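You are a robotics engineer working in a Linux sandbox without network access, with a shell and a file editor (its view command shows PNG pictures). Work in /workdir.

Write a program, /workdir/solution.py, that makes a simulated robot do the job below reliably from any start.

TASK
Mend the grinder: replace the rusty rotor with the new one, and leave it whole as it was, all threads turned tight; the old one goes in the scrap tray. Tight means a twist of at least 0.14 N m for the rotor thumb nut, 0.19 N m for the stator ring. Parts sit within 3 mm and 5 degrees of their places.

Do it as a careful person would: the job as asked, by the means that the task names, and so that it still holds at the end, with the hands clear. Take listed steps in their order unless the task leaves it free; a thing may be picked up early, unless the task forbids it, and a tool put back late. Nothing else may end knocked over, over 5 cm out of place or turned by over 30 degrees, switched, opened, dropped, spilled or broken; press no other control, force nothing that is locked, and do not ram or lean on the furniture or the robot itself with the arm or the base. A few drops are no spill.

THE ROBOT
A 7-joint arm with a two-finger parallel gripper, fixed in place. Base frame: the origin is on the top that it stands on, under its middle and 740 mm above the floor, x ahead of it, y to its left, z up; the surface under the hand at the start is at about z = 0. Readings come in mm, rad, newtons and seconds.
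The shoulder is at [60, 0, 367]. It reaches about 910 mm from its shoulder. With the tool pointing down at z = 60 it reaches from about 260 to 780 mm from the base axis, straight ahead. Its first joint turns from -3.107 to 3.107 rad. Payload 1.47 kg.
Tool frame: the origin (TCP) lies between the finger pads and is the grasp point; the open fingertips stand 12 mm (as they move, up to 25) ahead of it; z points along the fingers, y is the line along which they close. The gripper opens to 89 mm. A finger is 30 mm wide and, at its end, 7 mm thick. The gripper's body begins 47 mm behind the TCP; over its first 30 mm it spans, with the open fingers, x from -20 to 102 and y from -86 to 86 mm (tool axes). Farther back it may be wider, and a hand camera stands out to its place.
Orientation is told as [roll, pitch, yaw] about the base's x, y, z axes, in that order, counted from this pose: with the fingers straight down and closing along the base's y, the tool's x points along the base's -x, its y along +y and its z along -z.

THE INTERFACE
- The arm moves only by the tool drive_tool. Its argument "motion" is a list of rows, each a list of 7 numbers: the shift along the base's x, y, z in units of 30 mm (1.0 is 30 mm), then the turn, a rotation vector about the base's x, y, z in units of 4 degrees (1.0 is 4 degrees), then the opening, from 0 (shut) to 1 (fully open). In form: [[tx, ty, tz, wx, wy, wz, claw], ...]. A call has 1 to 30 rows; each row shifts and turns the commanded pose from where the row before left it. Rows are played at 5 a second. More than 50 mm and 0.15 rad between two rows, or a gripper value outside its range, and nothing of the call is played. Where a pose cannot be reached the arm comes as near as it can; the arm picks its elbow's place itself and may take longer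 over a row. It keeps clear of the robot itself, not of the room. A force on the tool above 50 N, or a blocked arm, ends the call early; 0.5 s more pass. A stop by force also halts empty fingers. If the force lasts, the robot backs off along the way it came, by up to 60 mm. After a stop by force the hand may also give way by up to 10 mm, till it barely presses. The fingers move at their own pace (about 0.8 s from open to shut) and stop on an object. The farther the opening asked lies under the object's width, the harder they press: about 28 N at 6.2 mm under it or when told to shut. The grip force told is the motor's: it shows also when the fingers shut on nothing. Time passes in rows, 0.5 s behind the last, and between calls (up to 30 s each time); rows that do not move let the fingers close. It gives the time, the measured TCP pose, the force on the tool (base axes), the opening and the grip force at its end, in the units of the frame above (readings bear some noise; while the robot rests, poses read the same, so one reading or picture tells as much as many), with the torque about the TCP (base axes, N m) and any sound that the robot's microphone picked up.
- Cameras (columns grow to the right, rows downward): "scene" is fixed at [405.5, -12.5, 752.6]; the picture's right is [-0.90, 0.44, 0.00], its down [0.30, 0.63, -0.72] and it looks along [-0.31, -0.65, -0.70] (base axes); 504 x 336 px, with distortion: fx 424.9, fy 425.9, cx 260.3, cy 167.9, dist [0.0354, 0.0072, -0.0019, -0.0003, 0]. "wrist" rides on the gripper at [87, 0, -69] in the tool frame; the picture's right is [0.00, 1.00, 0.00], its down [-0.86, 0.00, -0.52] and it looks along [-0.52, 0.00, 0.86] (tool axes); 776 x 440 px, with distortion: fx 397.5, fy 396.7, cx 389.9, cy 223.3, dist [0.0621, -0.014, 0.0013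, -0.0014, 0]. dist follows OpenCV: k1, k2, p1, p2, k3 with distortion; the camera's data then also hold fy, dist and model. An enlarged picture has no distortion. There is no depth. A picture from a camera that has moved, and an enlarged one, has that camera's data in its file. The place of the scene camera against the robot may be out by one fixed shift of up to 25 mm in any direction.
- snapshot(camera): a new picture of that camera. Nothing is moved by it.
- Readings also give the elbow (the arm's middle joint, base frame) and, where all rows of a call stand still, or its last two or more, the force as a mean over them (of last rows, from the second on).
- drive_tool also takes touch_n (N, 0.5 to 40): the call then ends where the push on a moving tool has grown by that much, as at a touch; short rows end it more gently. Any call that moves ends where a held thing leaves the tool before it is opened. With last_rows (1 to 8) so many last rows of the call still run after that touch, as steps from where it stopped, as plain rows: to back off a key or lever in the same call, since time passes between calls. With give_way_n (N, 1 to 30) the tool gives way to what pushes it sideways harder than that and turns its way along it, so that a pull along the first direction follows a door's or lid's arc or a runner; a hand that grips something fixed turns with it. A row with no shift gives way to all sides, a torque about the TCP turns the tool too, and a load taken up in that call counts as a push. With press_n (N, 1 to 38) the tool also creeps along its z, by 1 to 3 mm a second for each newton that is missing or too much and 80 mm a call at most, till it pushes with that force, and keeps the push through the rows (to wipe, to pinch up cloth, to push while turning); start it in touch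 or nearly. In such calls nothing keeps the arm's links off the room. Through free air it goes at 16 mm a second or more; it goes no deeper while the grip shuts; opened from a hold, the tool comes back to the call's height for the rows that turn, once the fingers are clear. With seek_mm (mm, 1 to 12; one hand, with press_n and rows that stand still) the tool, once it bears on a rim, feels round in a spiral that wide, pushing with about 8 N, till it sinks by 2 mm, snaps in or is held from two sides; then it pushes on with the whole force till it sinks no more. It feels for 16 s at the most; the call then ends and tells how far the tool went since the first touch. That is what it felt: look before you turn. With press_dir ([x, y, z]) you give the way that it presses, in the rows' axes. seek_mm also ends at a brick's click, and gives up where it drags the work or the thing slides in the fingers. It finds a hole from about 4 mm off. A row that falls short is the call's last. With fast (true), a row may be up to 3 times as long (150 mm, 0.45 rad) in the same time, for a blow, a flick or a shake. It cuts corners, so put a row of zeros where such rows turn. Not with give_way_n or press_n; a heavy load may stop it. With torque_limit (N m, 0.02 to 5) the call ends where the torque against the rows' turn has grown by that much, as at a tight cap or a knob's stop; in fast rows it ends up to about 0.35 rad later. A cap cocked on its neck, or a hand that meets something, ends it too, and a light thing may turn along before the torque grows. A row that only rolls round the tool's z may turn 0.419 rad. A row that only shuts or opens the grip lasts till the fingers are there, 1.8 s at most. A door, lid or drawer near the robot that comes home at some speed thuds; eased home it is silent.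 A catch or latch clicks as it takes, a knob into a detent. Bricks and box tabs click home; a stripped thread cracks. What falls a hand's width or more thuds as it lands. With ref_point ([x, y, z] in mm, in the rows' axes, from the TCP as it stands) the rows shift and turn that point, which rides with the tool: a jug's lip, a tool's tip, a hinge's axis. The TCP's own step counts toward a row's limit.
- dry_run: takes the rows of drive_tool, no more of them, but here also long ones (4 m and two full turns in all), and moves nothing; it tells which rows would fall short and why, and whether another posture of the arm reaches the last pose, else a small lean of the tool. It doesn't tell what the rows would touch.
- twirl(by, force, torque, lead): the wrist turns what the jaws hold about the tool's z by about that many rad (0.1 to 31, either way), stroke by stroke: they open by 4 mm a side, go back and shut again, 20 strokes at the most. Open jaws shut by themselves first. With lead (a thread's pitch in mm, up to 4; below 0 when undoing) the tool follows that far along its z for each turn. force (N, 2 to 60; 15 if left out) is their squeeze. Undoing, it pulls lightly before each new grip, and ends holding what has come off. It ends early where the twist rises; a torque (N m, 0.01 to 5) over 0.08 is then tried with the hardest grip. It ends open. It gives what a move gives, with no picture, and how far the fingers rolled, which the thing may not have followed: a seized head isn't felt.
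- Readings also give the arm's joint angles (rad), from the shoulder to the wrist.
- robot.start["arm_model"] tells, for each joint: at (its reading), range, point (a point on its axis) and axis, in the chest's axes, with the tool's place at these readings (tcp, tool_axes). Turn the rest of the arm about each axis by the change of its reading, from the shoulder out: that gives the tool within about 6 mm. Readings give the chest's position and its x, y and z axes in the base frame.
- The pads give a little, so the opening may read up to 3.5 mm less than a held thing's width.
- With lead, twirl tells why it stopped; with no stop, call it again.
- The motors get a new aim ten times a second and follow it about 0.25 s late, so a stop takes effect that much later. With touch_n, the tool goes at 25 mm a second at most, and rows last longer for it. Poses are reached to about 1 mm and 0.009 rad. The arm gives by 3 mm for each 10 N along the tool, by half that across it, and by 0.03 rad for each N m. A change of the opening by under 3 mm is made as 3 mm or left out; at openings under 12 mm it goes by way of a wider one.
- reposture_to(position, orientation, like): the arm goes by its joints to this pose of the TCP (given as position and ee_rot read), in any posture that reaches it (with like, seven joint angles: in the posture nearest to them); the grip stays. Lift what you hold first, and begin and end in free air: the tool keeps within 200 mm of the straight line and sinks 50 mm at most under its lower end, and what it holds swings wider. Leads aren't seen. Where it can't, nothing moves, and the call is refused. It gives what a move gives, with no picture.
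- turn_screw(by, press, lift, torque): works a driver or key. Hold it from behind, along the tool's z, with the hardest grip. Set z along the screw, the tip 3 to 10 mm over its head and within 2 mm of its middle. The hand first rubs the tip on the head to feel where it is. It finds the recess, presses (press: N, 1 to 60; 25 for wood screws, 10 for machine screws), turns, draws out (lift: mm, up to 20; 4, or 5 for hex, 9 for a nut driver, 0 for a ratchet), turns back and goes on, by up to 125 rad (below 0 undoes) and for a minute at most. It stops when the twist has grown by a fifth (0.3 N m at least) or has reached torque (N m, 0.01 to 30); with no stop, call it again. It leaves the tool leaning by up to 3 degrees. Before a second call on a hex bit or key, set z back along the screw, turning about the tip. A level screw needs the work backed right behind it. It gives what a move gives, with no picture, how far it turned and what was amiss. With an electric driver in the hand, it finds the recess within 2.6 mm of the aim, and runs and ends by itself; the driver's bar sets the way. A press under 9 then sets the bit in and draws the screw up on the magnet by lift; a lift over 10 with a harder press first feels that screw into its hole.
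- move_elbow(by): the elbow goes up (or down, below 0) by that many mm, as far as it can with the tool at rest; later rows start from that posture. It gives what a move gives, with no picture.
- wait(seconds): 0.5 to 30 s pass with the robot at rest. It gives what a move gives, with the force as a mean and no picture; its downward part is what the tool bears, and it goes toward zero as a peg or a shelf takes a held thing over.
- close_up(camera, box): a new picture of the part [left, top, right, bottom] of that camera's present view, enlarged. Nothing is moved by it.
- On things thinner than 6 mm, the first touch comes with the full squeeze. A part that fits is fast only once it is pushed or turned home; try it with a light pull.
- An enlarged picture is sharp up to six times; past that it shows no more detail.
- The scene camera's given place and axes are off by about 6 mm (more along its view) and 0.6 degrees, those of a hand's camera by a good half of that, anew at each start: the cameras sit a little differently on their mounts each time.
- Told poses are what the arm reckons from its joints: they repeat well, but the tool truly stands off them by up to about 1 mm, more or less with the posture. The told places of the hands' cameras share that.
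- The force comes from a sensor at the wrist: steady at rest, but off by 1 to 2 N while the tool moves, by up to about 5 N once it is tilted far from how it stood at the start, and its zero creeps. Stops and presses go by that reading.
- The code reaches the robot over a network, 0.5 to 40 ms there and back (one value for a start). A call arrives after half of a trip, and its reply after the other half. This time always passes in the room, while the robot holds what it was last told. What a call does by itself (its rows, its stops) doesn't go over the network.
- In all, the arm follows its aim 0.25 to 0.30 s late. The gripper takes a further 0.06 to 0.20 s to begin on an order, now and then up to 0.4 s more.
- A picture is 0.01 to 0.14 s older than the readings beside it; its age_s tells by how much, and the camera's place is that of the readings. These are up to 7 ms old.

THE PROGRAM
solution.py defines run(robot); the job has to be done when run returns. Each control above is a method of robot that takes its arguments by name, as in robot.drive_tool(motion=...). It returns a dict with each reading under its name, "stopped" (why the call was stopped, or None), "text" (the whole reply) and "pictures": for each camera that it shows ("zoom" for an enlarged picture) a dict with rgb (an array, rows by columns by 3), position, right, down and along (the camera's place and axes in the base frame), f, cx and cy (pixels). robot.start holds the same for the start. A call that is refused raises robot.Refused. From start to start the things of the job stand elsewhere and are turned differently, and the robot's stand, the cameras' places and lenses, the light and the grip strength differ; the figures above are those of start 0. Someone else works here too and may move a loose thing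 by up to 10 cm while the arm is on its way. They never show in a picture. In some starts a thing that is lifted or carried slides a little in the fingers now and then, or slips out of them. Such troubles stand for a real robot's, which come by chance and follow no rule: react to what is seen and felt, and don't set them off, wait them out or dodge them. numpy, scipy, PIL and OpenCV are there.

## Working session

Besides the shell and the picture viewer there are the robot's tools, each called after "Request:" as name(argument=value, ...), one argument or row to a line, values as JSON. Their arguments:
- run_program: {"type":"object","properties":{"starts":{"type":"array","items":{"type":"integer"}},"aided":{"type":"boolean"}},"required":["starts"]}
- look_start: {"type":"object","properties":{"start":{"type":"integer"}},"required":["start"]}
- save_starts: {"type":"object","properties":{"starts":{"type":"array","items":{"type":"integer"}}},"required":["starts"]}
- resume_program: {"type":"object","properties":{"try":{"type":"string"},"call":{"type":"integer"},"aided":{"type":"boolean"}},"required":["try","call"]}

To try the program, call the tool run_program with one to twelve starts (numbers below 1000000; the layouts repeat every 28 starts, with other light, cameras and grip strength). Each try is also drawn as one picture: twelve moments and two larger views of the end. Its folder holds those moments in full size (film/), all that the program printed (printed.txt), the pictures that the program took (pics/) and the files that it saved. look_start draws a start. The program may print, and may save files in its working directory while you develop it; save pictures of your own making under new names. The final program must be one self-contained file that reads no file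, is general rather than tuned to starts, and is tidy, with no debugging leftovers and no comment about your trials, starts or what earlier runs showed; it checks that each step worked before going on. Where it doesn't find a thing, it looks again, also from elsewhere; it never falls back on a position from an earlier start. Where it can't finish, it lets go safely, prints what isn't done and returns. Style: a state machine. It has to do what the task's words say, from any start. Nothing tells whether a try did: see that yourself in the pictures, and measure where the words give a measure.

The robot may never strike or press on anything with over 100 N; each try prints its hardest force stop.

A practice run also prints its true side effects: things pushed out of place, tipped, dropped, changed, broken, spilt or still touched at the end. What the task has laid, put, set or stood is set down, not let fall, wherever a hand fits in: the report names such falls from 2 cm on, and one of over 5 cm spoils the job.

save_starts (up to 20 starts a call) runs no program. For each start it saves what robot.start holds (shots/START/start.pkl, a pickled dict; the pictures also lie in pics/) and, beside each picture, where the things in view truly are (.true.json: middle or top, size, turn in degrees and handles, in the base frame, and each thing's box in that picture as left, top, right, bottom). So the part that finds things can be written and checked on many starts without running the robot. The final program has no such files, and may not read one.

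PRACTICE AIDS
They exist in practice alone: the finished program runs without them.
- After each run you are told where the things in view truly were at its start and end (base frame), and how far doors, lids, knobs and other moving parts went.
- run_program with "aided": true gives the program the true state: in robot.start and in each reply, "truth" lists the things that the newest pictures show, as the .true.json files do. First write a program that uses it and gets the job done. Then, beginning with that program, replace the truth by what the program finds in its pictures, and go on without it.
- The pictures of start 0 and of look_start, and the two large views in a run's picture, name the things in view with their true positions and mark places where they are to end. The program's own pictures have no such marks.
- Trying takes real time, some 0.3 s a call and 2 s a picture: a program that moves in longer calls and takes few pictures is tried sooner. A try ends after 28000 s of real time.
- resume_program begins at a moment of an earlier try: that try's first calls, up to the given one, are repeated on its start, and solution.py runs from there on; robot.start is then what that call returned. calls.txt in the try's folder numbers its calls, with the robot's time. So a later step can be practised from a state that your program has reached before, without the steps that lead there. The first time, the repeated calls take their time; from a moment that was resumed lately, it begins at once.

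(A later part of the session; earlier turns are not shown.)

```bash
cd /workdir && sed -n 420,820p dev/main.py
```

```text
        """Goes through (aim, heading, lean) poses. Tells whether one of the given limits stopped it."""
        for first in range(0, len(poses), 30):
            rows, origin, last_aim, last_turn = [], self.aim, self.aim, self.turn
            for aim, heading, lean in poses[first:first + 30]:
                turn = attitude(heading, lean)
                rotation = (turn * last_turn.inv()).as_rotvec() / np.radians(4)
                rows.append([*(aim - last_aim) / 30, *rotation, self.opening / FULL_OPENING])
                last_aim, last_turn = aim, turn
            self.now = self.robot.drive_tool(motion=np.array(rows).tolist(), **limits)
            self.aim, self.turn, self.heading, self.lean = aim, turn, heading, lean
            stopped, text = self.now['stopped'], self.now['text']
            if "row's line" in text:
                way = (aim - origin) / max(np.linalg.norm(aim - origin), 1e-6)
                self.aim = origin + way * ((self.position - origin) @ way)
            elif stopped or 'out of reach' in text or 'press_n' in limits:
                self.adopt_measured_pose()
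            if limits and stopped and ('asked' in stopped or 'sank' in stopped):
                return True
            if stopped:
                raise Fault(stopped)
            if 'out of reach' in text:
                raise OutOfReach('a pose is out of reach')
        return False

    def move(self, aim, heading=None, step=40.0, rate=0.13, rest=0, **limits):
        """Goes straight to `aim` in rows of `step` mm and `rate` rad at most, then stands for `rest` rows."""
        shift, turn = aim - self.aim, 0.0 if heading is None else heading - self.heading
        count = int(np.ceil(max(1, np.linalg.norm(shift) / step, abs(turn) / rate)))
        shares = np.minimum(np.arange(1, count + rest + 1) / count, 1)
        return self.play([(self.aim + s * shift, self.heading + s * turn, self.lean) for s in shares], **limits)

    def move_z(self, z, **options):
        return self.move(at(self.aim, z), **options)

    def rise_to(self, z, **options):
        """Goes up with the tool turned as it is, as far as the joints allow that."""
        for _ in range(8):
            with suppress(OutOfReach):
                return self.move(self.within_reach(at(self.aim, z), self.heading, self.lean), **options)
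        raise Fault('the hand does not get up')

    def settle(self, aim, heading=None, **options):
        """Comes to rest at `aim` in free air, and makes up for what the commanded place has drifted."""
        self.move(aim, heading, rest=1, **options)
        if np.linalg.norm(self.position - aim) > 1.1:
            self.aim = self.position
            self.move(aim, rest=1)

    def arc(self, aim, heading, lean, step):
        """The poses from the present one to the given one, on an arc round the shoulder."""
        here = np.array([apart(self.aim, self.shoulder), self.bearing(self.aim), self.aim[2], self.heading, self.lean])
        there = np.array([apart(aim, self.shoulder), self.bearing(aim), aim[2], heading, lean])
        way = there - here
        length = np.linalg.norm([way[0], way[1] * max(here[0], there[0]), way[2]])
        count = int(np.ceil(max(1, length / step, np.hypot(way[3], way[4]) / 0.13)))
        stops = np.linspace(here, there, count + 1)
        return [(at(self.shoulder[:2] + r * unit(b), z), h, tilt) for r, b, z, h, tilt in stops]

    def swing(self, aim, heading, lean):
        self.follow(self.arc(aim, heading, lean, 45)[1:])

    def follow(self, poses):
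        self.play([(self.within_reach(*pose), *pose[1:]) for pose in poses])

    def raise_elbow(self):
        """Long wrist rolls let the elbow sink to one side; this brings it up again."""
        if abs(self.now['joint angles'][2]) > 0.7:
            self.now = self.robot.move_elbow(by=200)

    def unwind(self):
        """Brings the arm back to its usual posture, high over the table."""
        bearing = self.bearing(self.aim)
        self.rise_to(380)
        self.now = self.robot.reposture_to(position=at(self.shoulder[:2] + 500 * unit(bearing), 380).tolist(),
                                           orientation=[0, 0, float(wrap(bearing + np.pi))],
                                           like=[float(bearing), 0.1, 0, 1.6, 0, 1.3, 0])
        self.heading = bearing
        self.adopt_measured_pose()

    def set_opening(self, opening):
        self.opening = opening
        self.move(self.aim)


def hand_outline(opening):
    """Points on those sides of the fingers, the gripper's body and the wrist that may face down, in the tool frame."""
    fingers = [(x, side * (opening / 2 + y), z) for x in (-15, 15) for side in (-1, 1)
               for y, z in ((0, FINGER_AHEAD), (8, FINGER_AHEAD), (14, 0), (22, -20), (35, -35))]
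    body = [(x, y, -47) for x in np.linspace(-20, 102, 7) for y in np.linspace(-86, 86, 9)]
    camera = [(115, y, -77) for y in (-50, 0, 50)]
    wrist = [(x, y, z) for z in np.linspace(-77, -300, 7) for x, y in ((-55, 0), (-40, -40), (-40, 40))]
    wrist += [(0, y, z) for z in (-210, -255, -300) for y in (-120, -80, 80, 120)]
    return np.array(fingers + body + camera + wrist, float)


# ---------------------------------------------------------------- the job

class Job:
    """The state machine. Each state is a method that returns the next state."""

    def __init__(self, robot):
        self.robot, self.arm = robot, Arm(robot)
        self.parts = self.lid, self.hopper, self.ring, self.nut, self.old_rotor, self.new_rotor = grinder_parts()
        covers = [self.lid, self.hopper, self.ring, self.nut]
        self.steps = ([(part, 'board') for part in covers] + [(self.old_rotor, 'tray')]
                      + [(part, 'grinder') for part in [self.new_rotor] + covers[::-1]])
        self.mount = np.zeros(6)
        self.camera_offset = np.zeros(3)    # between the told places of the wrist camera and of the tool
        self.views = []
        self.axis = self.frame = self.tray = self.board = None
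        self.hold = None        # the held part's foot in the tool frame
        self.width = 0.0        # what the fingers should read while they hold it
        self.askew = None       # if it is held tipped: the turn from its top end to the camera's side of the hand
        self.top_way = 0.0      # where the top of the part that was put down tipped last pointed
        self.faults = []        # what went wrong in the present step
        self.tried = []         # where the part was to be put down in the present step

    def run(self):
        state = self.find_grinder
        try:
            while state:
                try:
                    state = state()
                except (Fault, self.robot.Refused) as fault:
                    state = self.after_fault(fault)
        except Stuck as reason:
            self.give_up(reason)

    @property
    def part(self):
        return self.steps[0][0]

    # ------------------------------------------------------------ what stands where

    def to_base(self, uv):
        return self.axis + np.asarray(uv, float) @ self.frame

    def to_grinder(self, points):
        return (np.asarray(points)[..., :2] - self.axis) @ self.frame.T

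    def on_axis(self, part):
        return part.foot is not None and apart(part.foot, self.axis) < 12

    def place_of(self, part, view):
        if self.on_axis(part):
            return 'grinder'
        return 'tray' if self.floor_shows(view, PALE_RED, part.foot, part.radius + np.array([4, 8])) else 'board'

    def standing(self):
        return [part for part in self.parts if part.foot is not None and (self.hold is None or part is not self.part)]

    def column_top(self):
        return max([SPINDLE_TOP] + [part.foot[2] + part.height for part in self.standing() if self.on_axis(part)])

    def gaps(self, points):
        """How far points are beside and above each of the things that stand about, but for the part in work."""
        blocks = [  # middle (u, v), half sizes, radius of the corners, top
            ((0, 56), (60, 114), 0, PLATE_Z + 2), ((0, 115), (40, 60), 0, MOTOR_TOP), ((50, 115), (15, 25), 0, 85),
            ((-55, -22), (22, 12), 0, FLANGE_TOP), ((0, 0), (0, 0), 45, FLANGE_TOP), ((0, 0), (0, 0), 30, self.column_top()),
            (self.to_grinder(self.tray), (57, 57), 0, TRAY_TOP), (self.to_grinder((0, 0)), (0, 0), 200, 90)]
        blocks += [((0, BACK_OF_BOARD + 100 + top / 2), (330, 120), 0, top) for top in (60, 130, 200, 270)]
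        blocks += [(self.to_grinder(part.foot), (0, 0), part.radius, part.foot[2] + part.height)
                   for part in self.standing() if part is not self.part]
        uv = self.to_grinder(points)
        beside = [np.linalg.norm(np.maximum(np.abs(uv - middle) - half, 0), axis=-1) - radius
                  for middle, half, radius, _ in blocks]
        return np.array(beside), np.array([points[..., 2] - top for *_, top in blocks])

    def clearance(self, outlines):
        """For each outline, its least distance from the things that stand about."""
        return np.maximum(*self.gaps(outlines)).min((0, 2))

    def best_heading(self, foot, wanted, lean):
        """A heading near the wanted one that leaves the open hand room at the part in work, and how much room."""
        rolls = np.arange(-2.8, 2.81, 0.1)
        if lean:    # a slight lean is for reaching out; a strong one goes to the side, where the wrist stays high
            rolls = np.zeros(1) if lean < 1 else rolls[np.abs(np.abs(rolls) - 1.5) < 0.55]
        headings = self.arm.bearing(foot) - rolls
        outline = hand_outline(self.part.opening) - self.nominal_hold(lean)
        room = self.clearance(np.array([foot + outline @ tool_axes(heading, lean).T for heading in headings]))
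        if lean > 1:
            room[[self.arm.reach(60, lean, roll) < apart(foot, self.arm.shoulder) + 25 for roll in rolls]] = -np.inf
        best = np.argmax(np.minimum(room, 22) - 4 * np.abs(headings - wanted))
        return headings[best], room[best]

    def nominal_hold(self, lean):
        """The foot of the part in work in the tool frame, so that the fingertips stay above it."""
        height = self.part.grip + 15 * np.sin(lean) - FINGER_AHEAD * (1 - np.cos(lean))
        return tool_axes(0, lean).T @ [12 * np.sin(lean), 0, -height]

    def parking_spot(self, lean):
        """A bare spot of the board, near the grinder, and a heading with which the hand has room there."""
        plan, bare = self.board
        inside = cv2.distanceTransform(bare.astype(np.uint8), cv2.DIST_L2, 5) * apart(plan[0, 0], plan[0, 1])
        spots, inside = plan[::4, ::4].reshape(-1, 2), inside[::4, ::4].ravel()
        distance = apart(spots, self.arm.shoulder)
        others = np.min([apart(spots, part.foot) for part in self.standing()], 0)
        near, far = 390 if lean < 1 else 470, self.arm.reach(220) - 10
        usable = (inside > self.part.radius + 5) & (others > 75) & (distance > NEAREST + 70) & (distance < far)
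        cost = (apart(spots, self.axis) / 10 + np.maximum(50 - inside, 0) + np.maximum(105 - others, 0) / 2
                + np.maximum(near - distance, 0) / 5 + sum(40 * (apart(spots, tried) < 40) for tried in self.tried))
        best, best_cost = None, np.inf
        for index in np.flatnonzero(usable)[np.argsort(cost[usable])]:
            if cost[index] >= best_cost:
                break
            foot = at(spots[index], BOARD_Z)
            heading, room = self.best_heading(foot, self.arm.heading, lean)
            total = cost[index] + 3 * max(20 - room, 0) + 15 * abs(self.arm.heading - heading)
            if room > 5 and total < best_cost:
                best, best_cost = (foot, heading), total
        if best is None:
            raise Stuck('there is no room on the board')
        self.tried.append(best[0])
        return best

    def floor_at(self, xy):
        """The height of what a loose part would stand on there."""
        uv, (plan, bare) = self.to_grinder(xy), self.board
        cells = np.clip((xy[..., :2] - plan[0, 0]) / apart(plan[0, 0], plan[0, 1]), 0, len(plan) - 1).astype(int)
        return np.select([(np.abs(uv - (0, 56)) < (60, 114)).all(-1),
                          np.abs(uv - self.to_grinder(self.tray)).max(-1) < 50,
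                          filled(bare)[cells[..., 0], cells[..., 1]]], [PLATE_Z, TRAY_Z, BOARD_Z], TABLE_Z)

    def free_floor(self, middle, reach):
        """Points of the floor round `middle` on which a fallen part may lie."""
        plan = grid(middle, int(reach / 5), 5.0).reshape(-1, 2)
        floor = np.c_[plan, self.floor_at(plan)]
        return floor[(apart(plan, middle) < reach) & (self.clearance(floor[:, None] + [0, 0, 35]) > 0)]

    # ------------------------------------------------------------ moving and looking

    def fly(self, aim, heading, lean=0.0):
        """Takes the empty hand to a pose, over everything on the board."""
        arm = self.arm
        cruise = max(self.column_top(), MOTOR_TOP) + FINGER_AHEAD + 22
        if apart(aim, arm.aim) < 15 and abs(heading - arm.heading) < 0.2:
            cruise = min(cruise, aim[2])
        if arm.aim[2] < cruise - 1:
            arm.rise_to(cruise)
        for _ in range(2):
            if arm.twisted:
                arm.unwind()
            arm.raise_elbow()
            arm.swing(at(aim, max(cruise, aim[2])), heading, lean)
            if not arm.twisted:
                break
        arm.settle(arm.within_reach(aim, heading, lean))

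    def carry(self, aim, heading, lean=0.0):
        """Takes the held part to above that pose, as low as the things on the way allow."""
        arm, part = self.arm, self.part
        poses = arm.arc(at(aim, arm.aim[2]), heading, lean, 22)
        rim = self.hold + at(part.radius * unit(np.arange(12) * np.pi / 6), 0)
        outline = np.vstack([hand_outline(self.width), rim])
        points = np.array([at(place, 0) + outline @ tool_axes(*turn).T for place, *turn in poses])
        beside, above = self.gaps(points)
        least = np.maximum(np.where(beside < 15, 13 - above, 0).max(0), BOARD_Z + 28 - points[..., 2]).max(1)
        least = np.minimum(np.maximum.accumulate(least), np.maximum.accumulate(least[::-1])[::-1])
        way, z = [], arm.aim[2]
        for start, end, level in zip(poses, poses[1:], np.maximum(least[:-1], least[1:])):
            if abs(level - z) > 10:
                way += [(at(start[0], s), *start[1:]) for s in np.linspace(z, level, int(abs(level - z) / 40) + 2)]
                way += way[-1:] * (level > z).item()
            way.append((at(end[0], z := level), *end[1:]))
        arm.follow(way + way[-1:])

    def look(self):
        picture = self.robot.snapshot(camera='wrist')['pictures']['wrist']
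        return View(dict(picture, position=picture['position'] - self.camera_offset), self.mount)

    def look_from(self, aim, roll=0.0):
        """A picture from a pose near `aim`; the hand leans to see what lies beyond its reach."""
        lean = 0.0 if roll else min(self.arm.lean_for(aim), 0.5)
        self.fly(aim, self.arm.bearing(aim) - roll, lean)
        return self.look()

    def views_round(self, place, z):
        """Pictures of a place from three sides."""
        for roll in (0.0, 1.6, -1.6):
            yield self.look_from(at(place[:2] + (z - 125) * 0.4 * unit(self.arm.bearing(place) - roll), z), roll)

    def board_views(self):
        """Pictures along the board, from high up."""
        across = np.arctan2(*self.frame[1, ::-1])
        for u, side in ((170, -1), (-170, -1), (-100, 1), (100, 1), (300, -1), (-300, -1)):
            aim = self.to_base((u, 45 + 75 * side))
            roll = np.clip(wrap(self.arm.bearing(aim) - across - (side < 0) * np.pi), -2.4, 2.4)
            yield self.look_from(at(aim, 300), roll + 0.01)

    def find_tray(self, view):
        """The middle of the red tray, if all of it shows."""
        plan = grid(self.axis, 160, 3.0)
        red = filled(largest_patch(view.shows(RED, at(plan, TRAY_TOP - 8))))
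        whole = view.colours(at(plan, TRAY_TOP - 8))[1][cv2.dilate(red.astype(np.uint8), np.ones((5, 5))) > 0].all()
        return plan[red].mean(0) if whole and red.sum() * 9 > 95 ** 2 else None

    def floor_shows(self, view, colour, foot, radii):
        """Whether the floor has that colour at these distances from a foot, on the camera's side of it."""
        ways = unit(self.arm.heading + np.linspace(-1.4, 1.4, 15))[:, None]
        return view.shows(colour, at(foot[:2] + ways * np.array(radii)[:, None], foot[2])).mean() > 0.75

    def held(self):
        return self.arm.opening == 0 and abs(self.arm.now['grip_width'] - self.width) < 4

    def close_on(self, width):
        self.arm.set_opening(0)
        self.width = width
        if not self.held():
            raise Fault(f'the fingers missed the {self.part.name}')

    def reach_round(self, aim, top, width):
        """Lowers the open fingers round the part, whose top is at that height, and closes them."""
        self.arm.move(at(aim, top + FINGER_AHEAD + 12))
        if self.arm.move(aim, step=6, rest=1, touch_n=5):
            raise Fault(f'the fingers met something on their way round the {self.part.name}')
        self.close_on(width)

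    def check_hold(self):
        """Takes a picture, measures in it how the part sits in the fingers, and returns it."""
        view, arm = self.look(), self.arm
        foot = view.measure(self.part.flanks or self.part.circles, arm.position + arm.axes @ self.hold)
        if foot is not None:
            hold = arm.axes.T @ (foot - arm.position)
            if abs(hold[1]) < 1.5:
                self.hold = hold * [1, 0, 1]
        return view

    def held_foot(self):
        return self.arm.aim + tool_axes(self.arm.heading, self.arm.lean) @ self.hold

    def aim_for(self, foot, heading, lean=0.0):
        """Where the TCP has to be for the held part to stand at `foot`."""
        return foot - tool_axes(heading, lean) @ self.hold

    def let_go(self, gap=20):
        """Opens the fingers and draws them off the part."""
        arm, part = self.arm, self.part
        if self.hold is not None:
            part.foot = self.held_foot()
            part.turned += arm.heading
        self.hold = self.askew = None
        arm.set_opening(max(arm.opening, self.width + gap))
        if arm.aim[2] < 220:
            arm.rise_to(arm.aim[2] + 45, step=20)

    # ------------------------------------------------------------ states: getting to know the place

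    def find_grinder(self):
        """Looks for the lid: first where the scene camera shows the grinder, then all round the robot."""
        arm = self.arm
        arm.move_z(max(arm.aim[2], 340))
        middle = spot_grinder(View(self.robot.snapshot(camera='scene')['pictures']['scene']))
        places = [arm.shoulder[:2] + 560 * unit(bearing) for bearing in np.arange(-1.6, 1.7, 0.4)]
        for place in ([] if middle is None else [middle] * 2) + places:
            aim = arm.within_reach(at(place, 330))
            roll = 0.0 if abs(arm.roll) > 1 and apart(aim, arm.aim) < 5 else np.copysign(STROKE, arm.roll)
            arm.swing(aim, arm.bearing(aim) - roll, 0.0)
            arm.move(aim)
            for foot in (view := self.look()).candidates(self.lid.circles, at(aim, self.lid.seat), 220, 0.5):
                if view.resembles(self.lid, foot):
                    self.axis = foot[:2]
                    return self.calibrate_camera
        raise Stuck('the grinder was not found')

    def calibrate_camera(self):
        """Sees the lid from all sides, which tells how the wrist camera sits and where the spindle is."""
        arm, side = self.arm, np.copysign(1, self.arm.roll)
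        views, feet, offsets = [], [], []
        self.camera_offset = np.zeros(3)
        for roll, z, shift in ((2.4, 225, (0, 0)), (1.2, 320, (-30, 50)), (0.0, 225, (-25, -45)),
                               (-1.2, 290, (-35, 45)), (-2.4, 225, (0, 0))):
            heading = arm.bearing(self.axis) - side * roll
            aim = arm.within_reach(at(self.axis + shift @ unit(heading + np.array([0, np.pi / 2])), z))
            arm.swing(aim, heading, 0.0)
            arm.move(aim)
            view = View(self.look().picture)
            offsets.append(view.eye - arm.position - arm.axes @ CAMERA)
            for foot in view.candidates(self.lid.circles, at(self.axis, self.lid.seat), 30, 0.4)[:1]:
                views.append(view)
                feet.append(foot)
        if len(views) < 4:
            raise Fault('the lid does not show from all sides')
        self.mount, foot, error = calibrate(views, self.lid, feet)
        if error > 0.5:
            raise Fault('the views of the lid do not agree')
        self.camera_offset = at(np.mean(offsets, 0), 0)
        self.axis = foot[:2] - self.camera_offset[:2]
        self.views = views
        for part in self.parts[:-1]:
            part.foot = at(self.axis, part.seat)

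        def plate_match(yaw):
            self.frame = unit(yaw + np.array([0, np.pi / 2]))
            inside, outside = (at(self.to_base([[(s * u, v) for v in range(-50, 170, 5)] for s in (-1, 1)]), PLATE_Z)
                               for u in (56, 65))
            return sum(view.shows(BLUE, inside).sum() + view.shows(GREEN, outside).sum() for view in views)

        plate_match(max(np.radians(np.arange(360)), key=plate_match))
        return self.survey

    def survey(self):
```

```bash
cd /workdir && sed -n 820,1300p dev/main.py
```

```text
    def survey(self):
        """Maps the bare board and finds the tray and the new rotor."""
        plan = grid(self.axis, 110, 4.0)
        bare = np.any([view.shows(GREEN, at(plan, BOARD_Z)) for view in self.views], 0)
        for count, view in enumerate(self.board_views(), 1):
            bare |= view.shows(GREEN, at(plan, BOARD_Z))
            if self.tray is None:
                self.tray = self.find_tray(view)
            if self.new_rotor.foot is None:
                self.new_rotor.foot = view.find(self.new_rotor, (at(self.arm.aim, BOARD_Z), 260))
            if count > 1 and self.tray is not None and self.new_rotor.foot is not None:
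                self.board = plan, cv2.morphologyEx(bare.astype(np.uint8), cv2.MORPH_CLOSE, np.ones((2, 2))) > 0
                return self.begin_step
        raise Stuck('the scrap tray was not found' if self.tray is None else 'the new rotor was not found')

    # ------------------------------------------------------------ states: taking a part

    def begin_step(self):
        if not self.steps:
            return self.finish
        return self.look_at_tray if self.steps[0][1] == 'tray' else self.locate

    def look_at_tray(self):
        tray = self.find_tray(self.look_from(at(self.tray, 250)))
        if tray is None:
            tray = next((t for t in map(self.find_tray, self.board_views()) if t is not None), None)
        if tray is None:
            raise Stuck('the scrap tray was not found')
        self.tray = tray
        return self.locate

    def locate(self):
        """Stands the hand over the part and measures its place."""
        arm, part = self.arm, self.part
        if len(self.faults) > TRIES:
            raise Stuck(self.faults[-1])
        for _ in range(3):
            lean = arm.lean_for(part.foot + [0, 0, part.grip]) and arm.lean_for(at(part.foot, 150)) + 0.05
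            if self.on_axis(part):
                heading = arm.bearing(self.axis) - (STROKE if part.pitch else 0.0)
            else:
                heading = self.best_heading(part.foot, arm.bearing(self.axis) + (STROKE if part.pitch else 0.0), lean)[0]
            arm.opening = part.opening
            self.fly(part.foot + [0, 0, max(part.grip, part.height) + 75], heading, lean)
            view = self.look()
            foot = view.find(part, (part.foot, 30))
            if foot is None:
                return self.search
            shift, part.foot = apart(foot, part.foot), foot
            if self.steps[0][1] == 'tray' == self.place_of(part, view):
                return self.check_step
            if shift < 6:
                if foot[2] == part.seat:
                    self.axis = foot[:2]
                return self.grasp
        raise Fault(f'the {part.name} is not where it seemed to be')

    def find_standing(self, view):
        """The foot of the part in work, if it shows upright on the grinder or anywhere about."""
        part = self.part
        foot = view.find(part, *((at(self.axis, part.seat + rise), 12) for rise in (0, 4, 8, 12)))
        if foot is None:
            foot = view.find(part, *((at(self.arm.aim, z), 250) for z in (BOARD_Z, TABLE_Z, PLATE_Z)))
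            if foot is None or self.to_grinder(foot)[1] > BACK_OF_BOARD or apart(foot, self.axis) < 45:
                return None
            foot[2] = self.floor_at(foot)
        return foot

    def search(self):
        """Looks for a part that is not where it was left: round that place, then all along the board."""
        part, (plan, bare) = self.part, self.board
        self.faults.append(f'the {part.name} does not stay in place')
        u, v = self.to_grinder(part.foot)
        along_board = [(other, 45) for other in sorted((-270, -90, 90, 270), key=lambda other: abs(other - u))]
        for place in self.to_base([(u, min(v, 80))] + along_board):
            views, doubtful = [], None
            for view in self.views_round(place, 250):
                views.append(view)
                bare |= view.shows(GREEN, at(plan, BOARD_Z))
                foot = self.find_standing(view)
                if foot is not None and apart(foot, part.foot) < 25 and foot[2] == part.foot[2]:
                    doubtful = foot     # a closer look has just missed it there
                elif foot is not None:
                    part.foot = foot
                    return self.locate
            pose = find_tipped(views, part, self.free_floor(place, 170))
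            if pose is not None:
                views = list(self.views_round(pose, self.column_top() + 50))
                pose = find_tipped(views, part, self.free_floor(pose, 20))
                if pose is not None:
                    return partial(self.take_tipped, pose)
            if doubtful is not None:
                part.foot = doubtful
                return self.locate
        raise Stuck(f'the {part.name} was not found')

    def take_tipped(self, pose):
        """Grips a part that has fallen over: across its axis, with the camera at its top end, if there is room."""
        arm, part = self.arm, self.part
        part.foot = at(pose, self.floor_at(pose))
        if self.steps[0][1] == 'tray' and part.foot[2] == TRAY_Z:
            return self.end_step
        if part is self.nut and np.cos(pose[3] - self.top_way) < 0:     # both its ends look alike
            pose[3] += np.pi
        waist = pose[:3] + pose_axes(pose) * (part.waist - part.height / 2)
        bearing, grips = arm.bearing(pose), []
        if pose[4] > 3:
            grips = [(bearing - roll, 0.0, waist, 2 * part.radius) for roll in sorted(np.arange(-2.7, 2.8, 0.3), key=abs)]
        else:
            for askew in np.array([0, 2, 1, 3]) * np.pi / 2:
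                across = abs(np.cos(askew)) > 0.5
                for roll in np.clip(wrap(bearing - pose[3] - askew) + np.array([0, -0.2, 0.2]), -2.85, 2.85):
                    grips.append((bearing - roll, askew, *((waist, 2 * part.radius) if across else (pose[:3], part.height))))
        aims = [at(middle, max(middle[2] + 8, part.foot[2] + FINGER_AHEAD + 3)) for _, _, middle, _ in grips]
        room = self.clearance(np.array([aim + hand_outline(width + 16) @ tool_axes(heading, 0).T
                                        for aim, (heading, _, _, width) in zip(aims, grips)]))
        best = np.argmax(room > min(4, room.max() - 0.5))
        (heading, askew, _, width), aim = grips[best], aims[best]
        arm.opening, top = width + 16, 2 * pose[2] - part.foot[2]
        self.fly(at(aim, top + 70), heading)
        self.reach_round(aim, top + 5, width)
        self.hold, self.askew = arm.axes.T @ (part.foot - aim), askew
        self.draw_up()
        return self.stand_up

    def stand_up(self):
        """Leans the hand till the tipped part is nearly upright, and lets it settle on the board.

        A part that is held the wrong way for that is laid down where there is room to take it anew.
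        """
        arm, part = self.arm, self.part
        lean = 1.3 if part.radius > 25 else 1.2
        foot, heading = self.parking_spot(lean)
        aim, bearing = foot - tool_axes(heading, lean) @ self.nominal_hold(lean), arm.bearing(foot)
        self.carry(aim, bearing - np.clip(wrap(bearing - heading - self.askew), -2.8, 2.8))
        if not self.askew:
            self.carry(aim, heading, lean)
        if not arm.move_z(BOARD_Z + 15, step=3, touch_n=3) or not self.held():
            raise Fault(f'the {part.name} did not come down on the board')
        self.let_go()
        part.foot, self.top_way = foot, heading
        return self.locate

    def grasp(self):
        arm, part = self.arm, self.part
        hold = self.nominal_hold(arm.lean)
        aim = part.foot - tool_axes(arm.heading, arm.lean) @ hold
        self.reach_round(aim, part.foot[2] + part.height, part.width)
        self.hold = hold
        part.turned -= arm.heading
        self.check_hold()
        if abs(self.hold[0] - hold[0]) > 8:
            self.let_go()
            raise Fault(f'the fingers took the {part.name} by its side')
        return self.unscrew if part.pitch and self.on_axis(part) else self.lift

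    def turn(self, angle, rate, **limits):
        """Turns the held part along its thread; above 0 undoes it. Tells whether a limit stopped it."""
        arm, part = self.arm, self.part
        heading, foot = arm.heading, self.held_foot()
        rise = np.array([0, 0, part.pitch / (2 * np.pi)])
        count = int(np.ceil(abs(angle) / min(rate, 1.5 / (abs(self.hold[0]) + 1))))
        turns = np.linspace(0, angle, count + 1)[1:]
        stopped = arm.play([(self.aim_for(foot + t * rise, heading + t), heading + t, 0.0) for t in turns], **limits)
        part.foot = at(self.axis, part.foot[2]) + (arm.heading - heading) * rise
        if not self.held():
            raise Fault(f'the fingers lost the {part.name}')
        return stopped

    def regrip(self, roll):
        """Takes the part on its thread anew, with the wrist at that roll."""
        arm, part = self.arm, self.part
        arm.set_opening(part.width + 12)
        arm.raise_elbow()
        self.hold = self.nominal_hold(0.0)
        heading = arm.bearing(self.axis) - roll
        arm.settle(self.aim_for(part.foot, heading), heading, step=1.5, rate=0.41)
        self.close_on(part.width)

    def comes_free(self):
        """Whether a light pull raises the held part; if not, the hand goes back."""
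        arm = self.arm
        aim, z = arm.aim, arm.position[2]
        arm.move_z(aim[2] + 7, step=1.5, touch_n=9)
        if arm.position[2] > z + 4:
            return True
        arm.move(aim)
        return False

    def unscrew(self):
        """Undoes the part stroke by stroke, till a light pull brings it off its thread."""
        arm, part = self.arm, self.part
        thread_end = part.seat + part.thread - 0.5
        while part.foot[2] < thread_end + 2 * part.pitch:
            if part.foot[2] > thread_end and self.comes_free():
                return self.lift
            if arm.roll < 0.5 - STROKE:
                self.regrip(STROKE)
            self.turn(arm.roll + STROKE, 0.41)
        raise Fault(f'the {part.name} does not come off its thread')

    def draw_up(self):
        """Raises the held part gently off what it stands on."""
        arm, part = self.arm, self.part
        clear = self.column_top() + self.hold[2] + 8 if apart(self.held_foot(), self.axis) < 25 else 0
        if arm.move_z(max(clear, arm.aim[2] + 8), step=5, touch_n=15):
            raise Fault(f'the {part.name} sticks')
        if not self.held():
            raise Fault(f'the fingers lost the {part.name}')

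    def lift(self):
        self.draw_up()
        goal = 'board' if self.arm.lean else self.steps[0][1]
        return {'board': self.park, 'tray': self.scrap, 'grinder': self.install}[goal]

    # ------------------------------------------------------------ states: putting a part down

    def lower(self, z):
        """Lowers the held part till it touches, which should be with the TCP at z. Tells how much higher that was."""
        if not self.arm.move_z(z + 8, step=6, touch_n=5):
            self.arm.move_z(z - 6, step=1.5, touch_n=4)
        if not self.held():
            raise Fault(f'the fingers lost the {self.part.name}')
        return self.arm.position[2] - z

    def park(self):
        arm, part = self.arm, self.part
        foot, heading = self.parking_spot(arm.lean)
        self.carry(self.aim_for(foot, heading, arm.lean), heading, arm.lean)
        free = self.floor_shows(self.check_hold(), GREEN, foot, part.radius + np.array([-2, 2]))
        if not free or abs(self.lower(self.aim_for(foot, heading, arm.lean)[2])) > 5:
            raise Fault(f'the {part.name} did not come down on the board')
        self.let_go()
        part.foot[2] = BOARD_Z
        return self.check_step

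    def scrap(self):
        arm, part = self.arm, self.part
        heading = arm.bearing(self.tray)
        foot = at(self.tray - (20 * unit(heading) if arm.lean_for(at(self.tray, 45)) else 0), TRAY_Z)
        lean = arm.lean_for(at(foot, 45))
        aim = foot + [0, 0, self.hold[2] * np.cos(lean) + part.radius * np.sin(lean)]
        self.carry(aim, heading, lean)
        if not self.floor_shows(self.look(), PALE_RED, foot, (35, 45)) or abs(self.lower(aim[2])) > 8:
            raise Fault(f'the {part.name} did not come down in the tray')
        self.let_go(gap=12)
        part.foot[2] = TRAY_Z
        return self.check_step

    def install(self):
        """Brings the part over the spindle and lowers it to its seat, or to the start of its thread."""
        arm, part = self.arm, self.part
        bearing = arm.bearing(self.axis)
        roll = -STROKE if part.pitch else np.clip(wrap(bearing + part.turned), -STROKE, STROKE)
        self.carry(self.aim_for(at(self.axis, part.seat), bearing - roll), bearing - roll)
        self.check_hold()
        aim = self.aim_for(at(self.axis, part.seat + part.thread), arm.heading)
        arm.settle(at(aim, self.column_top() + self.hold[2] + 6))
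        centred = self.lower(aim[2]) < 1.5 or arm.move(arm.aim, press_n=8, seek_mm=4)
        rise = arm.position[2] - aim[2]
        if part is self.nut and rise < -2.5:
            self.askew = 0.0
            raise Fault(f'the {part.name} is upside down and slides over its thread')
        if abs(rise) > 2.5 or not self.held() or (part.pitch and not centred):
            raise Fault(f'the {part.name} did not go into its place')
        if part.pitch:
            return self.screw_on
        self.let_go()
        part.foot = at(self.axis, part.seat)
        return self.check_step

    def screw_on(self):
        """Runs the part down its thread, slowly at the end, till the twist rises."""
        arm, part = self.arm, self.part
        part.foot = at(self.axis, part.seat + part.thread - 1)
        arm.move_z(part.foot[2] + self.hold[2])
        done, length = 0.0, 2 * np.pi * (part.thread - 0.5) / part.pitch
        while done < length + 2 * np.pi:
            if arm.roll > STROKE - 0.3:
                if done < 2.5 * STROKE and self.comes_free():
                    break
                self.regrip(-STROKE)
            heading, quick = arm.heading, length - 1.5 - done
            angle = min(STROKE - arm.roll, quick if quick > 0.3 else np.inf)
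            stopped = self.turn(-angle, 0.41 if quick > 0.3 else 0.12, torque_limit=1.1 * part.twist)
            done += heading - arm.heading
            part.foot[2] = max(part.foot[2], part.seat)
            if stopped:
                if done < length - np.pi:
                    raise Fault(f'the {part.name} binds on its thread')
                return self.tighten
        raise Fault(f'the {part.name} does not take its thread')

    def tighten(self):
        """Turns the part with a new grip till it resists with more than the twist asked for."""
        part = self.part
        for factor in (1.6, 1.6, 1.25):
            part.foot[2] = part.seat
            self.regrip(-0.5)
            if self.turn(-0.9, 0.04, torque_limit=factor * part.twist):
                self.let_go()
                part.foot = at(self.axis, part.seat)
                return self.check_step
        raise Fault(f'the {part.name} does not get tight')

    def check_step(self):
        """Looks whether the part stands where it was put."""
        arm, (part, goal) = self.arm, self.steps[0]
        arm.settle(arm.within_reach(at(arm.aim, part.foot[2] + max(part.grip, part.height) + 75), arm.heading, arm.lean))
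        view = self.look()
        foot = view.find(part, (part.foot, 45 if goal == 'tray' else 15))
        if foot is None:
            return self.search
        part.foot = foot
        if self.place_of(part, view) != goal:
            return self.begin_step
        if goal == 'grinder':
            if apart(foot, self.axis) > 5:
                raise Fault(f'the {part.name} is not seated')
            self.axis = foot[:2]
        return self.end_step

    def end_step(self):
        self.steps.pop(0)
        self.faults, self.tried = [], []
        return self.begin_step

    def finish(self):
        self.arm.rise_to(330)
        print('The grinder is whole and tight with its new rotor; the rusty one lies in the scrap tray.')

    # ------------------------------------------------------------ states: when something goes wrong

    def after_fault(self, fault):
        self.faults.append(fault)
        if len(self.faults) > TRIES + 4:
            raise Stuck(fault)
        return self.find_grinder if self.board is None else self.recover

    def recover(self):
        """Frees the hand, so that the part in work can be looked for again."""
        arm, part = self.arm, self.part
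        if self.hold is not None and self.held():
            on_thread = part.pitch and apart(self.held_foot(), self.axis) < 5 and not self.comes_free()
            if not on_thread:
                self.draw_up()
                return self.park if self.askew is None else self.stand_up
        self.let_go()
        if self.on_axis(part):
            part.foot = at(self.axis, np.clip(part.foot[2], part.seat, part.seat + part.thread))
        else:
            part.foot[2] = self.floor_at(part.foot)
        return self.begin_step

    def give_up(self, reason):
        """Sets down what the hand holds, draws back and tells what is left to do."""
        try:
            if self.hold is not None and self.held():
                self.arm.move_z(FINGER_AHEAD, step=3, touch_n=3)
            if self.arm.opening == 0:
                self.let_go()
            self.arm.rise_to(330)
        except (Fault, self.robot.Refused) as fault:
            print(f'The hand could not draw back: {fault}.')
        print(f'Not finished: {reason}. Still to do:', '; '.join(f'{part.name} to the {goal}' for part, goal in self.steps))


def run(robot):
    Job(robot).run()
```

```bash
cd /workdir && cat build.sh; echo ----; cat dev/wrap.py; echo ----; cat dev/x_inject.py; echo ----; cat dev/t_tip.py; echo ----; cat ev.sh; echo; cat sum.sh; ls dev runs
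```

```text
#!/bin/bash
# build.sh [extra.py [run call]]
cd /workdir
{ cat dev/main.py; cat dev/names.py; [ -n "$1" ] && cat $1; [ -n "$2" ] && grep "^$3 " runs/$2/states.txt | tail -1 | awk '{print "RESUME=(\"" $2 "\"," $1 ")"}'; cat dev/wrap.py; } > solution.py; python3 -c "import ast;ast.parse(open('solution.py').read())"
----


# ======== development wrapper (not part of the final program) ========
import traceback as _tb, time as _time
_LOG=open('log.txt','w')
def _p(*a):
    print(*a,file=_LOG); _LOG.flush()
_STD=('t','position','ee_rot','force','ft_torque','grip_width','grip_force','joint angles','elbow',"joints allow a turn about the tool's z of",'chest position','chest axes','mean force')
class _Log:
    def __init__(s,robot): s._r=robot; s.start=robot.start; s.Refused=robot.Refused; s.n=0; s.T={}; s.note(robot.start); s.last=robot.start; s.rel={}
    def note(s,r):
        for t in r.get('truth',[]): s.T[t['name']]=t
    def __getattr__(s,name):
        def f(**kw):
            s.n+=1
            try: r=getattr(s._r,name)(**kw)
            except s.Refused as e:
                _p('#%d REFUSED'%s.n,e); raise
            old=dict(s.T); s.note(r)
            if 'position' in r and name!='snapshot':
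                s.last=r
                extra=' | '.join(l for l in r['text'].split('\n') if l.split(':')[0] not in _STD).replace("; the commanded pose now lies on the row's line, as far along as the tool got",'').replace('the force on the tool changed by as much as was asked','touch').replace('; the commanded pose is now the measured one',';M')
                _p('#%d %s%s t%.0f'%(s.n,name[:2],len(kw.get('motion',[])) or '',r['t']),r['position'],r['ee_rot'],'F',r.get('mean force',r['force']),'Tz',r['ft_torque'][2],'j',np.round(r['joint angles'],1).tolist(),'w',r['grip_width'],round(r['grip_force']),extra)
            else: _p('#%d %s'%(s.n,name),kw.get('camera',''),r['text'][:90] if name=='dry_run' else '')
            for k,t in s.T.items():
                if 'centre' in t and k in old and (t['centre'],t['tilt'])!=(old[k]['centre'],old[k]['tilt']):
                    _p('      ~',k,t['centre'],'tilt',t['tilt'],'yaw',t['yaw'],'rel',np.round(np.array(t['centre'])-s.last['position'],1).tolist())
            return r
        return f
def _fmt(x):
    if isinstance(x,np.ndarray): return str(np.round(x,2).tolist()) if x.size<9 else 'arr'
    if isinstance(x,(tuple,list)): return '('+', '.join(map(_fmt,x))+')'
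    if isinstance(x,(float,np.floating)): return '%.2f'%x
    if isinstance(x,Part): return x.name
    return getattr(x,'__name__',None) or (str(x) if isinstance(x,(str,int,bool,np.bool_,type(None),Exception)) else '.')
_EV=[]
def _trace(cls,name,enter=False):
    f=getattr(cls,name)
    def g(self,*a,**k):
        if enter: _p('== %s [%s]'%(name,self.steps[0][0].name if self.steps else ''),*map(_fmt,a))
        if name in('after_fault','search','give_up') and not (a and str(a[0])=='drop'): _EV.append('%s#%d:%s'%(self.steps[0][0].name if self.steps else '',self.robot.n,str(a[0])[:45] if a else name))
        r=f(self,*a,**k)
        if not enter: _p('   .',name,*map(_fmt,a),'->',_fmt(r),_fmt(self.axis) if name=='update_axis' else _fmt(self.hold) if name=='check_hold' else '')
        return r
    g.__name__=name; setattr(cls,name,g)
for _n in STATES.split():
    if hasattr(Job,_n): _trace(Job,_n,True)
for _n in TRACED.split():
    for _c in (Job,View):
        if hasattr(_c,_n) and not (_c is Job and _n in STATES.split()): _trace(_c,_n)
_settle=Arm.settle
def _s(self,aim,*a,**k):
    n=self.robot.n; _settle(self,aim,*a,**k); _p('   . settle',self.robot.n-n,_fmt(self.position-aim))
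Arm.settle=_s
_ft=find_tipped
def find_tipped(views,part,floor):
    t=_time.time(); r=_ft(views,part,floor); _p('   . find_tipped',part.name,len(floor),_fmt(r),_fmt(SCORE[-1:]),'%.1fs'%(_time.time()-t)); return r
import pickle as _pk, zlib as _z, base64 as _b
def _save(job):
    d={k:getattr(job,k) for k in ('mount','camera_offset','axis','frame','tray','hold','width')}
    d['parts']=[(p.foot,p.turned) for p in job.parts]; d['steps']=[(job.parts.index(p),g) for p,g in job.steps]
    d['board']=(job.board[0][110,110],np.packbits(job.board[1])); d['arm']={k:getattr(job.arm,k) for k in ('aim','heading','lean','opening','shoulder')}
    open('states.txt','a').write('%d %s\n'%(job.robot.n,_b.b64encode(_z.compress(_pk.dumps(d))).decode()))
def _load(job,text,n):
    d=_pk.loads(_z.decompress(_b.b64decode(text))); job.robot.n=n
    for p,(f,t) in zip(job.parts,d.pop('parts')): p.foot,p.turned=f,t
    job.steps=[(job.parts[i],g) for i,g in d.pop('steps')]
    m,b=d.pop('board'); job.board=grid(m,110,4.0),np.unpackbits(b)[:221*221].reshape(221,221)>0
    job.arm.__dict__.update(d.pop('arm')); job.arm.turn=attitude(job.arm.heading,job.arm.lean); d.pop('askew',0); job.__dict__.update(d)
    job.find_grinder=job.begin_step
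_bs=Job.begin_step
def _bs2(self): _save(self); return _bs(self)
Job.begin_step=_bs2
def run(robot):
    if 'RESUME' in globals(): robot.start.setdefault('arm_model',{'point':[[60,0,0]]*2})
    robot=_Log(robot); job=Job(robot)
    try:
        if 'RESUME' in globals(): _load(job,*RESUME)
        if 'PRE' in globals(): PRE(job)
        job.run()
    except Exception:
        _p(_tb.format_exc()); print(_tb.format_exc()[-300:])
    _p('MOUNT',job.mount.tolist()); _p('OFFSET',job.camera_offset.tolist()); _p('EVENTS',_EV)
    print('t %.0f'%robot.last['t'],'; '.join(_EV)[:200])
----

# practice experiment: the harness itself opens the fingers somewhere high on a carry
NM={'hopper lid':'hopper lid','hopper':'grinder hopper','stator ring':'stator ring','thumb nut':'rotor thumb nut','rusty rotor':'rusty rotor','new rotor':'new rotor'}
def PRE(job):
    arm=job.arm; rng=np.random.default_rng(int(abs(arm.position).sum()*10)+SEED); follow=arm.follow; done=set()
    def f(poses):
        k=len(job.steps)
        if job.hold is None or k in done or job.faults: return follow(poses)
        done.add(k)
        z=[p[0][2]-job.hold[2] for p in poses]
        ok=[i for i in range(1,len(poses)) if z[i]>70 and max(z[i],z[i-1])>70]
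        if not ok or rng.random()>PROB: return follow(poses)
        i=rng.choice(ok); s=rng.random(); a,b=poses[i-1],poses[i]
        follow(poses[:i]+[(a[0]+s*(b[0]-a[0]),b[1],b[2])]*2)
        foot=job.held_foot(); arm.set_opening(job.width+6); arm.move(arm.aim,rest=3)
        job.look(); t=job.robot.T[NM[job.part.name]]
        _p('DROP',job.part.name,'from',job.to_grinder(foot).round(),round(foot[2]),'to',job.to_grinder(t['centre']).round(),t['centre'][2],'tilt',t['tilt'])
        raise Fault('drop')
    arm.follow=f
SEED=0; PROB=0.8
----
import sys,time; sys.path.insert(0,'dev')
from main import *; from runs import *
import main
def views(run,calls):
    L=open(f'runs/{run}/log.txt').read(); mount=np.array(json.loads(re.search(r'MOUNT (.*)',L).group(1))); off=np.array(json.loads(re.search(r'OFFSET (.*)',L).group(1)))
    S=[s for s in shots('runs/'+run)[0] if calls[0]<=s[0]<=calls[1]]
    out=[]
    for s in S:
        p=load(s[3]); p['position']=np.array(p['position'])-off; out.append(View(p,mount))
    return out
def draw(vs,part,pose,size=500):
    ims=[]
    for v in vs:
        e,s=edge_pieces(part,pose[None],v.eye); c,r,_=v.pixels(e[0].mean(1)[s[0]])
        im=cv2.resize(np.uint8(255*(v.rgb[:,:,::-1]/255)**.7),None,fx=3,fy=3,interpolation=cv2.INTER_CUBIC)
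        for x,y in zip(c,r): cv2.circle(im,(int(3*x+1.5),int(3*y+1.5)),2,(0,0,255),-1)
        im=cv2.copyMakeBorder(im,600,600,600,600,0); x,y=int(3*np.clip(c.mean(),0,775))+600,int(3*np.clip(r.mean(),0,439))+600; w=int(min(590,max(np.ptp(c),np.ptp(r))*2))
        ims.append(cv2.resize(im[y-w:y+w,x-w:x+w],(size,size),interpolation=cv2.INTER_AREA))
    return np.hstack(ims)
P=dict(zip('lid hopper ring nut old new'.split(),grinder_parts()))
----
#!/bin/bash
# ev.sh run from to
awk -v a=$2 -v b=$3 '/^#[0-9]+ /{n=substr($1,2)+0} n>=a&&n<=b' runs/$1/log.txt | sed -E 's/ j \[[^]]*\]//; s/\] \[[-0-9.]+, [-0-9.]+, ([-0-9.]+)\] F/] \1 F/' | cut -c1-${4:-170}

#!/bin/bash
# sum.sh run from to : states, searches, stops, releases
awk -v a=$2 -v b=$3 '/^#[0-9]+ /{n=substr($1,2)+0; keep=($0~/stopped|out of reach, a.*row/ && $2!="mo")||($0~/ 0 $/ && pw>20)||$2=="re"; pw=0; if(match($0,/ w [0-9.]+ [0-9]+/)){split(substr($0,RSTART,RLENGTH),q," "); pw=q[3]}} n>=a&&n<=b&&(/^== (search|take_t|stand|after|give)/||/find_tipped|parking_spot/||(/^#/&&keep)||(/^ +~/&&keep))' runs/$1/log.txt | sed -E 's/ F \[[^]]*\] Tz [-0-9.]+//; s/; the comm.*//; s/ t[0-9]+ / /; s/ yaw .* rel/ rel/; s/out of reach, approached as far as the arm can/OOR/; s/stopped in row [0-9]+: //' | cut -c1-${4:-150}
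dev:
arm1.py
lay.py
lib0.py
log.py
main.py
main_v1.py
main_v2.py
mount1.npy
mount10.npy
mount12.npy
mount2.npy
mount3.npy
mount4.npy
mount6.npy
names.py
runs.py
t1.py
t2.py
t3.py
t4.py
t5.py
t6.py
t7.py
t8.py
t9.py
t_aim.py
t_band.py
t_bias.py
t_floor.py
t_hold.py
t_share.py
t_slides.py
t_slip.py
t_tip.py
t_turns.py
tip0.py
vis0.py
vis1.py
wrap.py
x_drops.py
x_inject.py
x_lay.py
x_nut.py

runs:
003_start0
004_start0
005_start0
006_start0
007_start0
008_start0
009_start0
010_start0
011_start0
012_start0
013_start0
014_start1
014_start10
014_start11
014_start12
014_start2
014_start3
014_start4
014_start5
014_start6
014_start7
014_start8
014_start9
015_start0
015_start12
015_start4
016_start0
017_start0
018_start12
019_start0
019_start1
019_start12
019_start13
019_start17
019_start22
019_start4
019_start8
020_start0
021_start10
021_start11
021_start17
021_start2
021_start3
021_start4
021_start5
021_start6
021_start7
021_start9
022_start1
022_start11
022_start7
023_start1
023_start11
023_start14
023_start7
024_start0
025_start0
026_start0
027_start0
028_start0
029_start0
030_start0
031_start15
031_start16
031_start18
031_start19
```

```bash
cd /workdir && cat dev/runs.py dev/names.py; grep -c find_tipped runs/0*/log.txt | grep -v ':0'; grep -h -E "DROP|find_tipped|^== (search|take_tipped)" runs/031_start1[5689]/log.txt | cut -c1-170
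```

```text
import re,glob,json,sys,numpy as np,cv2
def load(path):
    d=json.load(open(path.replace('.png','.json'))); d['rgb']=cv2.imread(path)[:,:,::-1].copy(); return d
def shots(run):
    """(call, state, part, file, tcp, ee_rot) per snapshot, and the mount"""
    fs=[f for f in sorted(glob.glob(f'{run}/pics/*.png'),key=lambda f:int(f.split('/')[-1].split('_')[0])) if not f.split('/')[-1].startswith('000_')]
    out=[]; st=pt=None; mount=np.zeros(6); pose=None
    for l in open(f'{run}/log.txt'):
        m=re.match(r'== (\w+) \[(.*?)\]',l)
        if m: st,pt=m.groups()
        m=re.match(r'#\d+ \w+ t\d+ (\[.*?\]) (\[.*?\])',l)
        if m: pose=[np.array(json.loads(g)) for g in m.groups()]
        m=re.match(r'#(\d+) snapshot',l)
        if m and len(out)<len(fs): out.append((int(m.group(1)),st,pt,fs[len(out)],*(pose or [None,None])))
        if l.startswith('MOUNT'): mount=np.array(json.loads(l[6:]))
    return out,mount
STATES='find_grinder calibrate_camera survey look_at_tray locate search take_tipped stand_up grasp unscrew lift park scrap install screw_on tighten check_step finish after_fault recover give_up'
TRACED='find measure find_tray update_axis parking_spot lower check_hold comes_free floor_shows'
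runs/026_start0/log.txt:19
runs/027_start0/log.txt:2
runs/029_start0/log.txt:2
runs/030_start0/log.txt:4
runs/031_start15/log.txt:5
runs/031_start16/log.txt:6
runs/031_start18/log.txt:8
runs/031_start19/log.txt:10
DROP hopper lid from [-23.  -8.] 172 to [-22.  -8.] 172.0 tilt 0
== search [hopper lid]
   . find_tipped hopper lid 2901 None (0.33) 3.8s
   . find_tipped hopper lid 2879 [335.52, -699.86, 25.03, 2.24, 2.44] (0.47) 4.6s
   . find_tipped hopper lid 45 [338.12, -700.26, 25.03, 2.2, 2.44] (0.64) 1.8s
== take_tipped [hopper lid] [338.12, -700.26, 25.03, 2.2, 2.44]
== search [hopper lid]
   . find_tipped hopper lid 3594 [337.62, -700.96, 25.03, 2.23, 2.44] (0.64) 4.9s
   . find_tipped hopper lid 45 [337.12, -700.96, 25.03, 2.27, 2.44] (0.62) 1.4s
== take_tipped [hopper lid] [337.12, -700.96, 25.03, 2.27, 2.44]
DROP hopper lid from [-78. -30.] 101 to [-187.  -62.] 22.0 tilt 0
== search [hopper lid]
DROP hopper from [-17.   8.] 132 to [-20.   8.] 144.0 tilt 4
== search [hopper]
   . find_tipped hopper 2887 None (0.38) 6.9s
   . find_tipped hopper 2900 [563.9, 311.08, 34.0, 0.0, 3.14] (0.45) 8.5s
   . find_tipped hopper 45 None (0.37) 1.4s
   . find_tipped hopper 2895 None (0.39) 4.6s
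   . find_tipped hopper 3605 None (0.40) 6.7s
   . find_tipped hopper 3426 None (0.27) 3.3s
DROP hopper lid from [-76. -27.] 172 to [-149.  -57.] 24.0 tilt 142
== search [hopper lid]
   . find_tipped hopper lid 3106 [333.96, -623.42, 25.03, 2.7, 2.44] (0.60) 4.8s
   . find_tipped hopper lid 45 [335.26, -623.72, 25.03, 2.44, 2.44] (0.68) 1.6s
== take_tipped [hopper lid] [335.26, -623.72, 25.03, 2.44, 2.44]
DROP hopper from [-85.  73.] 117 to [-117.   90.] 36.0 tilt 74
== search [hopper]
   . find_tipped hopper 2716 [188.29, -588.96, 36.09, 4.37, 1.29] (0.52) 6.5s
   . find_tipped hopper 45 [188.09, -588.46, 36.09, 4.36, 1.29] (0.60) 1.3s
== take_tipped [hopper] [188.09, -588.46, 36.09, 4.36, 1.29]
DROP stator ring from [80. 90.] 117 to [171.  94.] 39.0 tilt 180
== search [stator ring]
== search [stator ring]
== search [stator ring]
== search [stator ring]
== search [stator ring]
   . find_tipped stator ring 3157 None (0.27) 7.3s
   . find_tipped stator ring 2900 None (0.28) 6.9s
== search [stator ring]
   . find_tipped stator ring 3061 None (0.27) 6.9s
== search [stator ring]
== search [stator ring]
   . find_tipped stator ring 3148 None (0.28) 8.3s
== search [stator ring]
== search [stator ring]
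DROP hopper lid from [-69.  19.] 172 to [-92.  27.] 22.0 tilt 0
DROP hopper from [-69.  30.] 132 to [-106.   34.] 36.0 tilt 74
== search [hopper]
   . find_tipped hopper 2901 None (0.42) 7.6s
   . find_tipped hopper 2896 None (0.39) 8.6s
   . find_tipped hopper 2893 None (0.39) 4.8s
   . find_tipped hopper 3600 [581.69, -164.33, 36.09, 5.55, 1.29] (0.46) 6.5s
   . find_tipped hopper 45 [579.89, -163.43, 36.09, 5.52, 1.29] (0.53) 1.3s
== take_tipped [hopper] [579.89, -163.43, 36.09, 5.52, 1.29]
== search [hopper]
   . find_tipped hopper 2975 None (0.40) 7.4s
   . find_tipped hopper 2896 None (0.40) 7.4s
   . find_tipped hopper 3600 None (0.42) 7.4s
   . find_tipped hopper 2893 None (0.39) 4.8s
   . find_tipped hopper 3412 None (0.28) 3.3s
```

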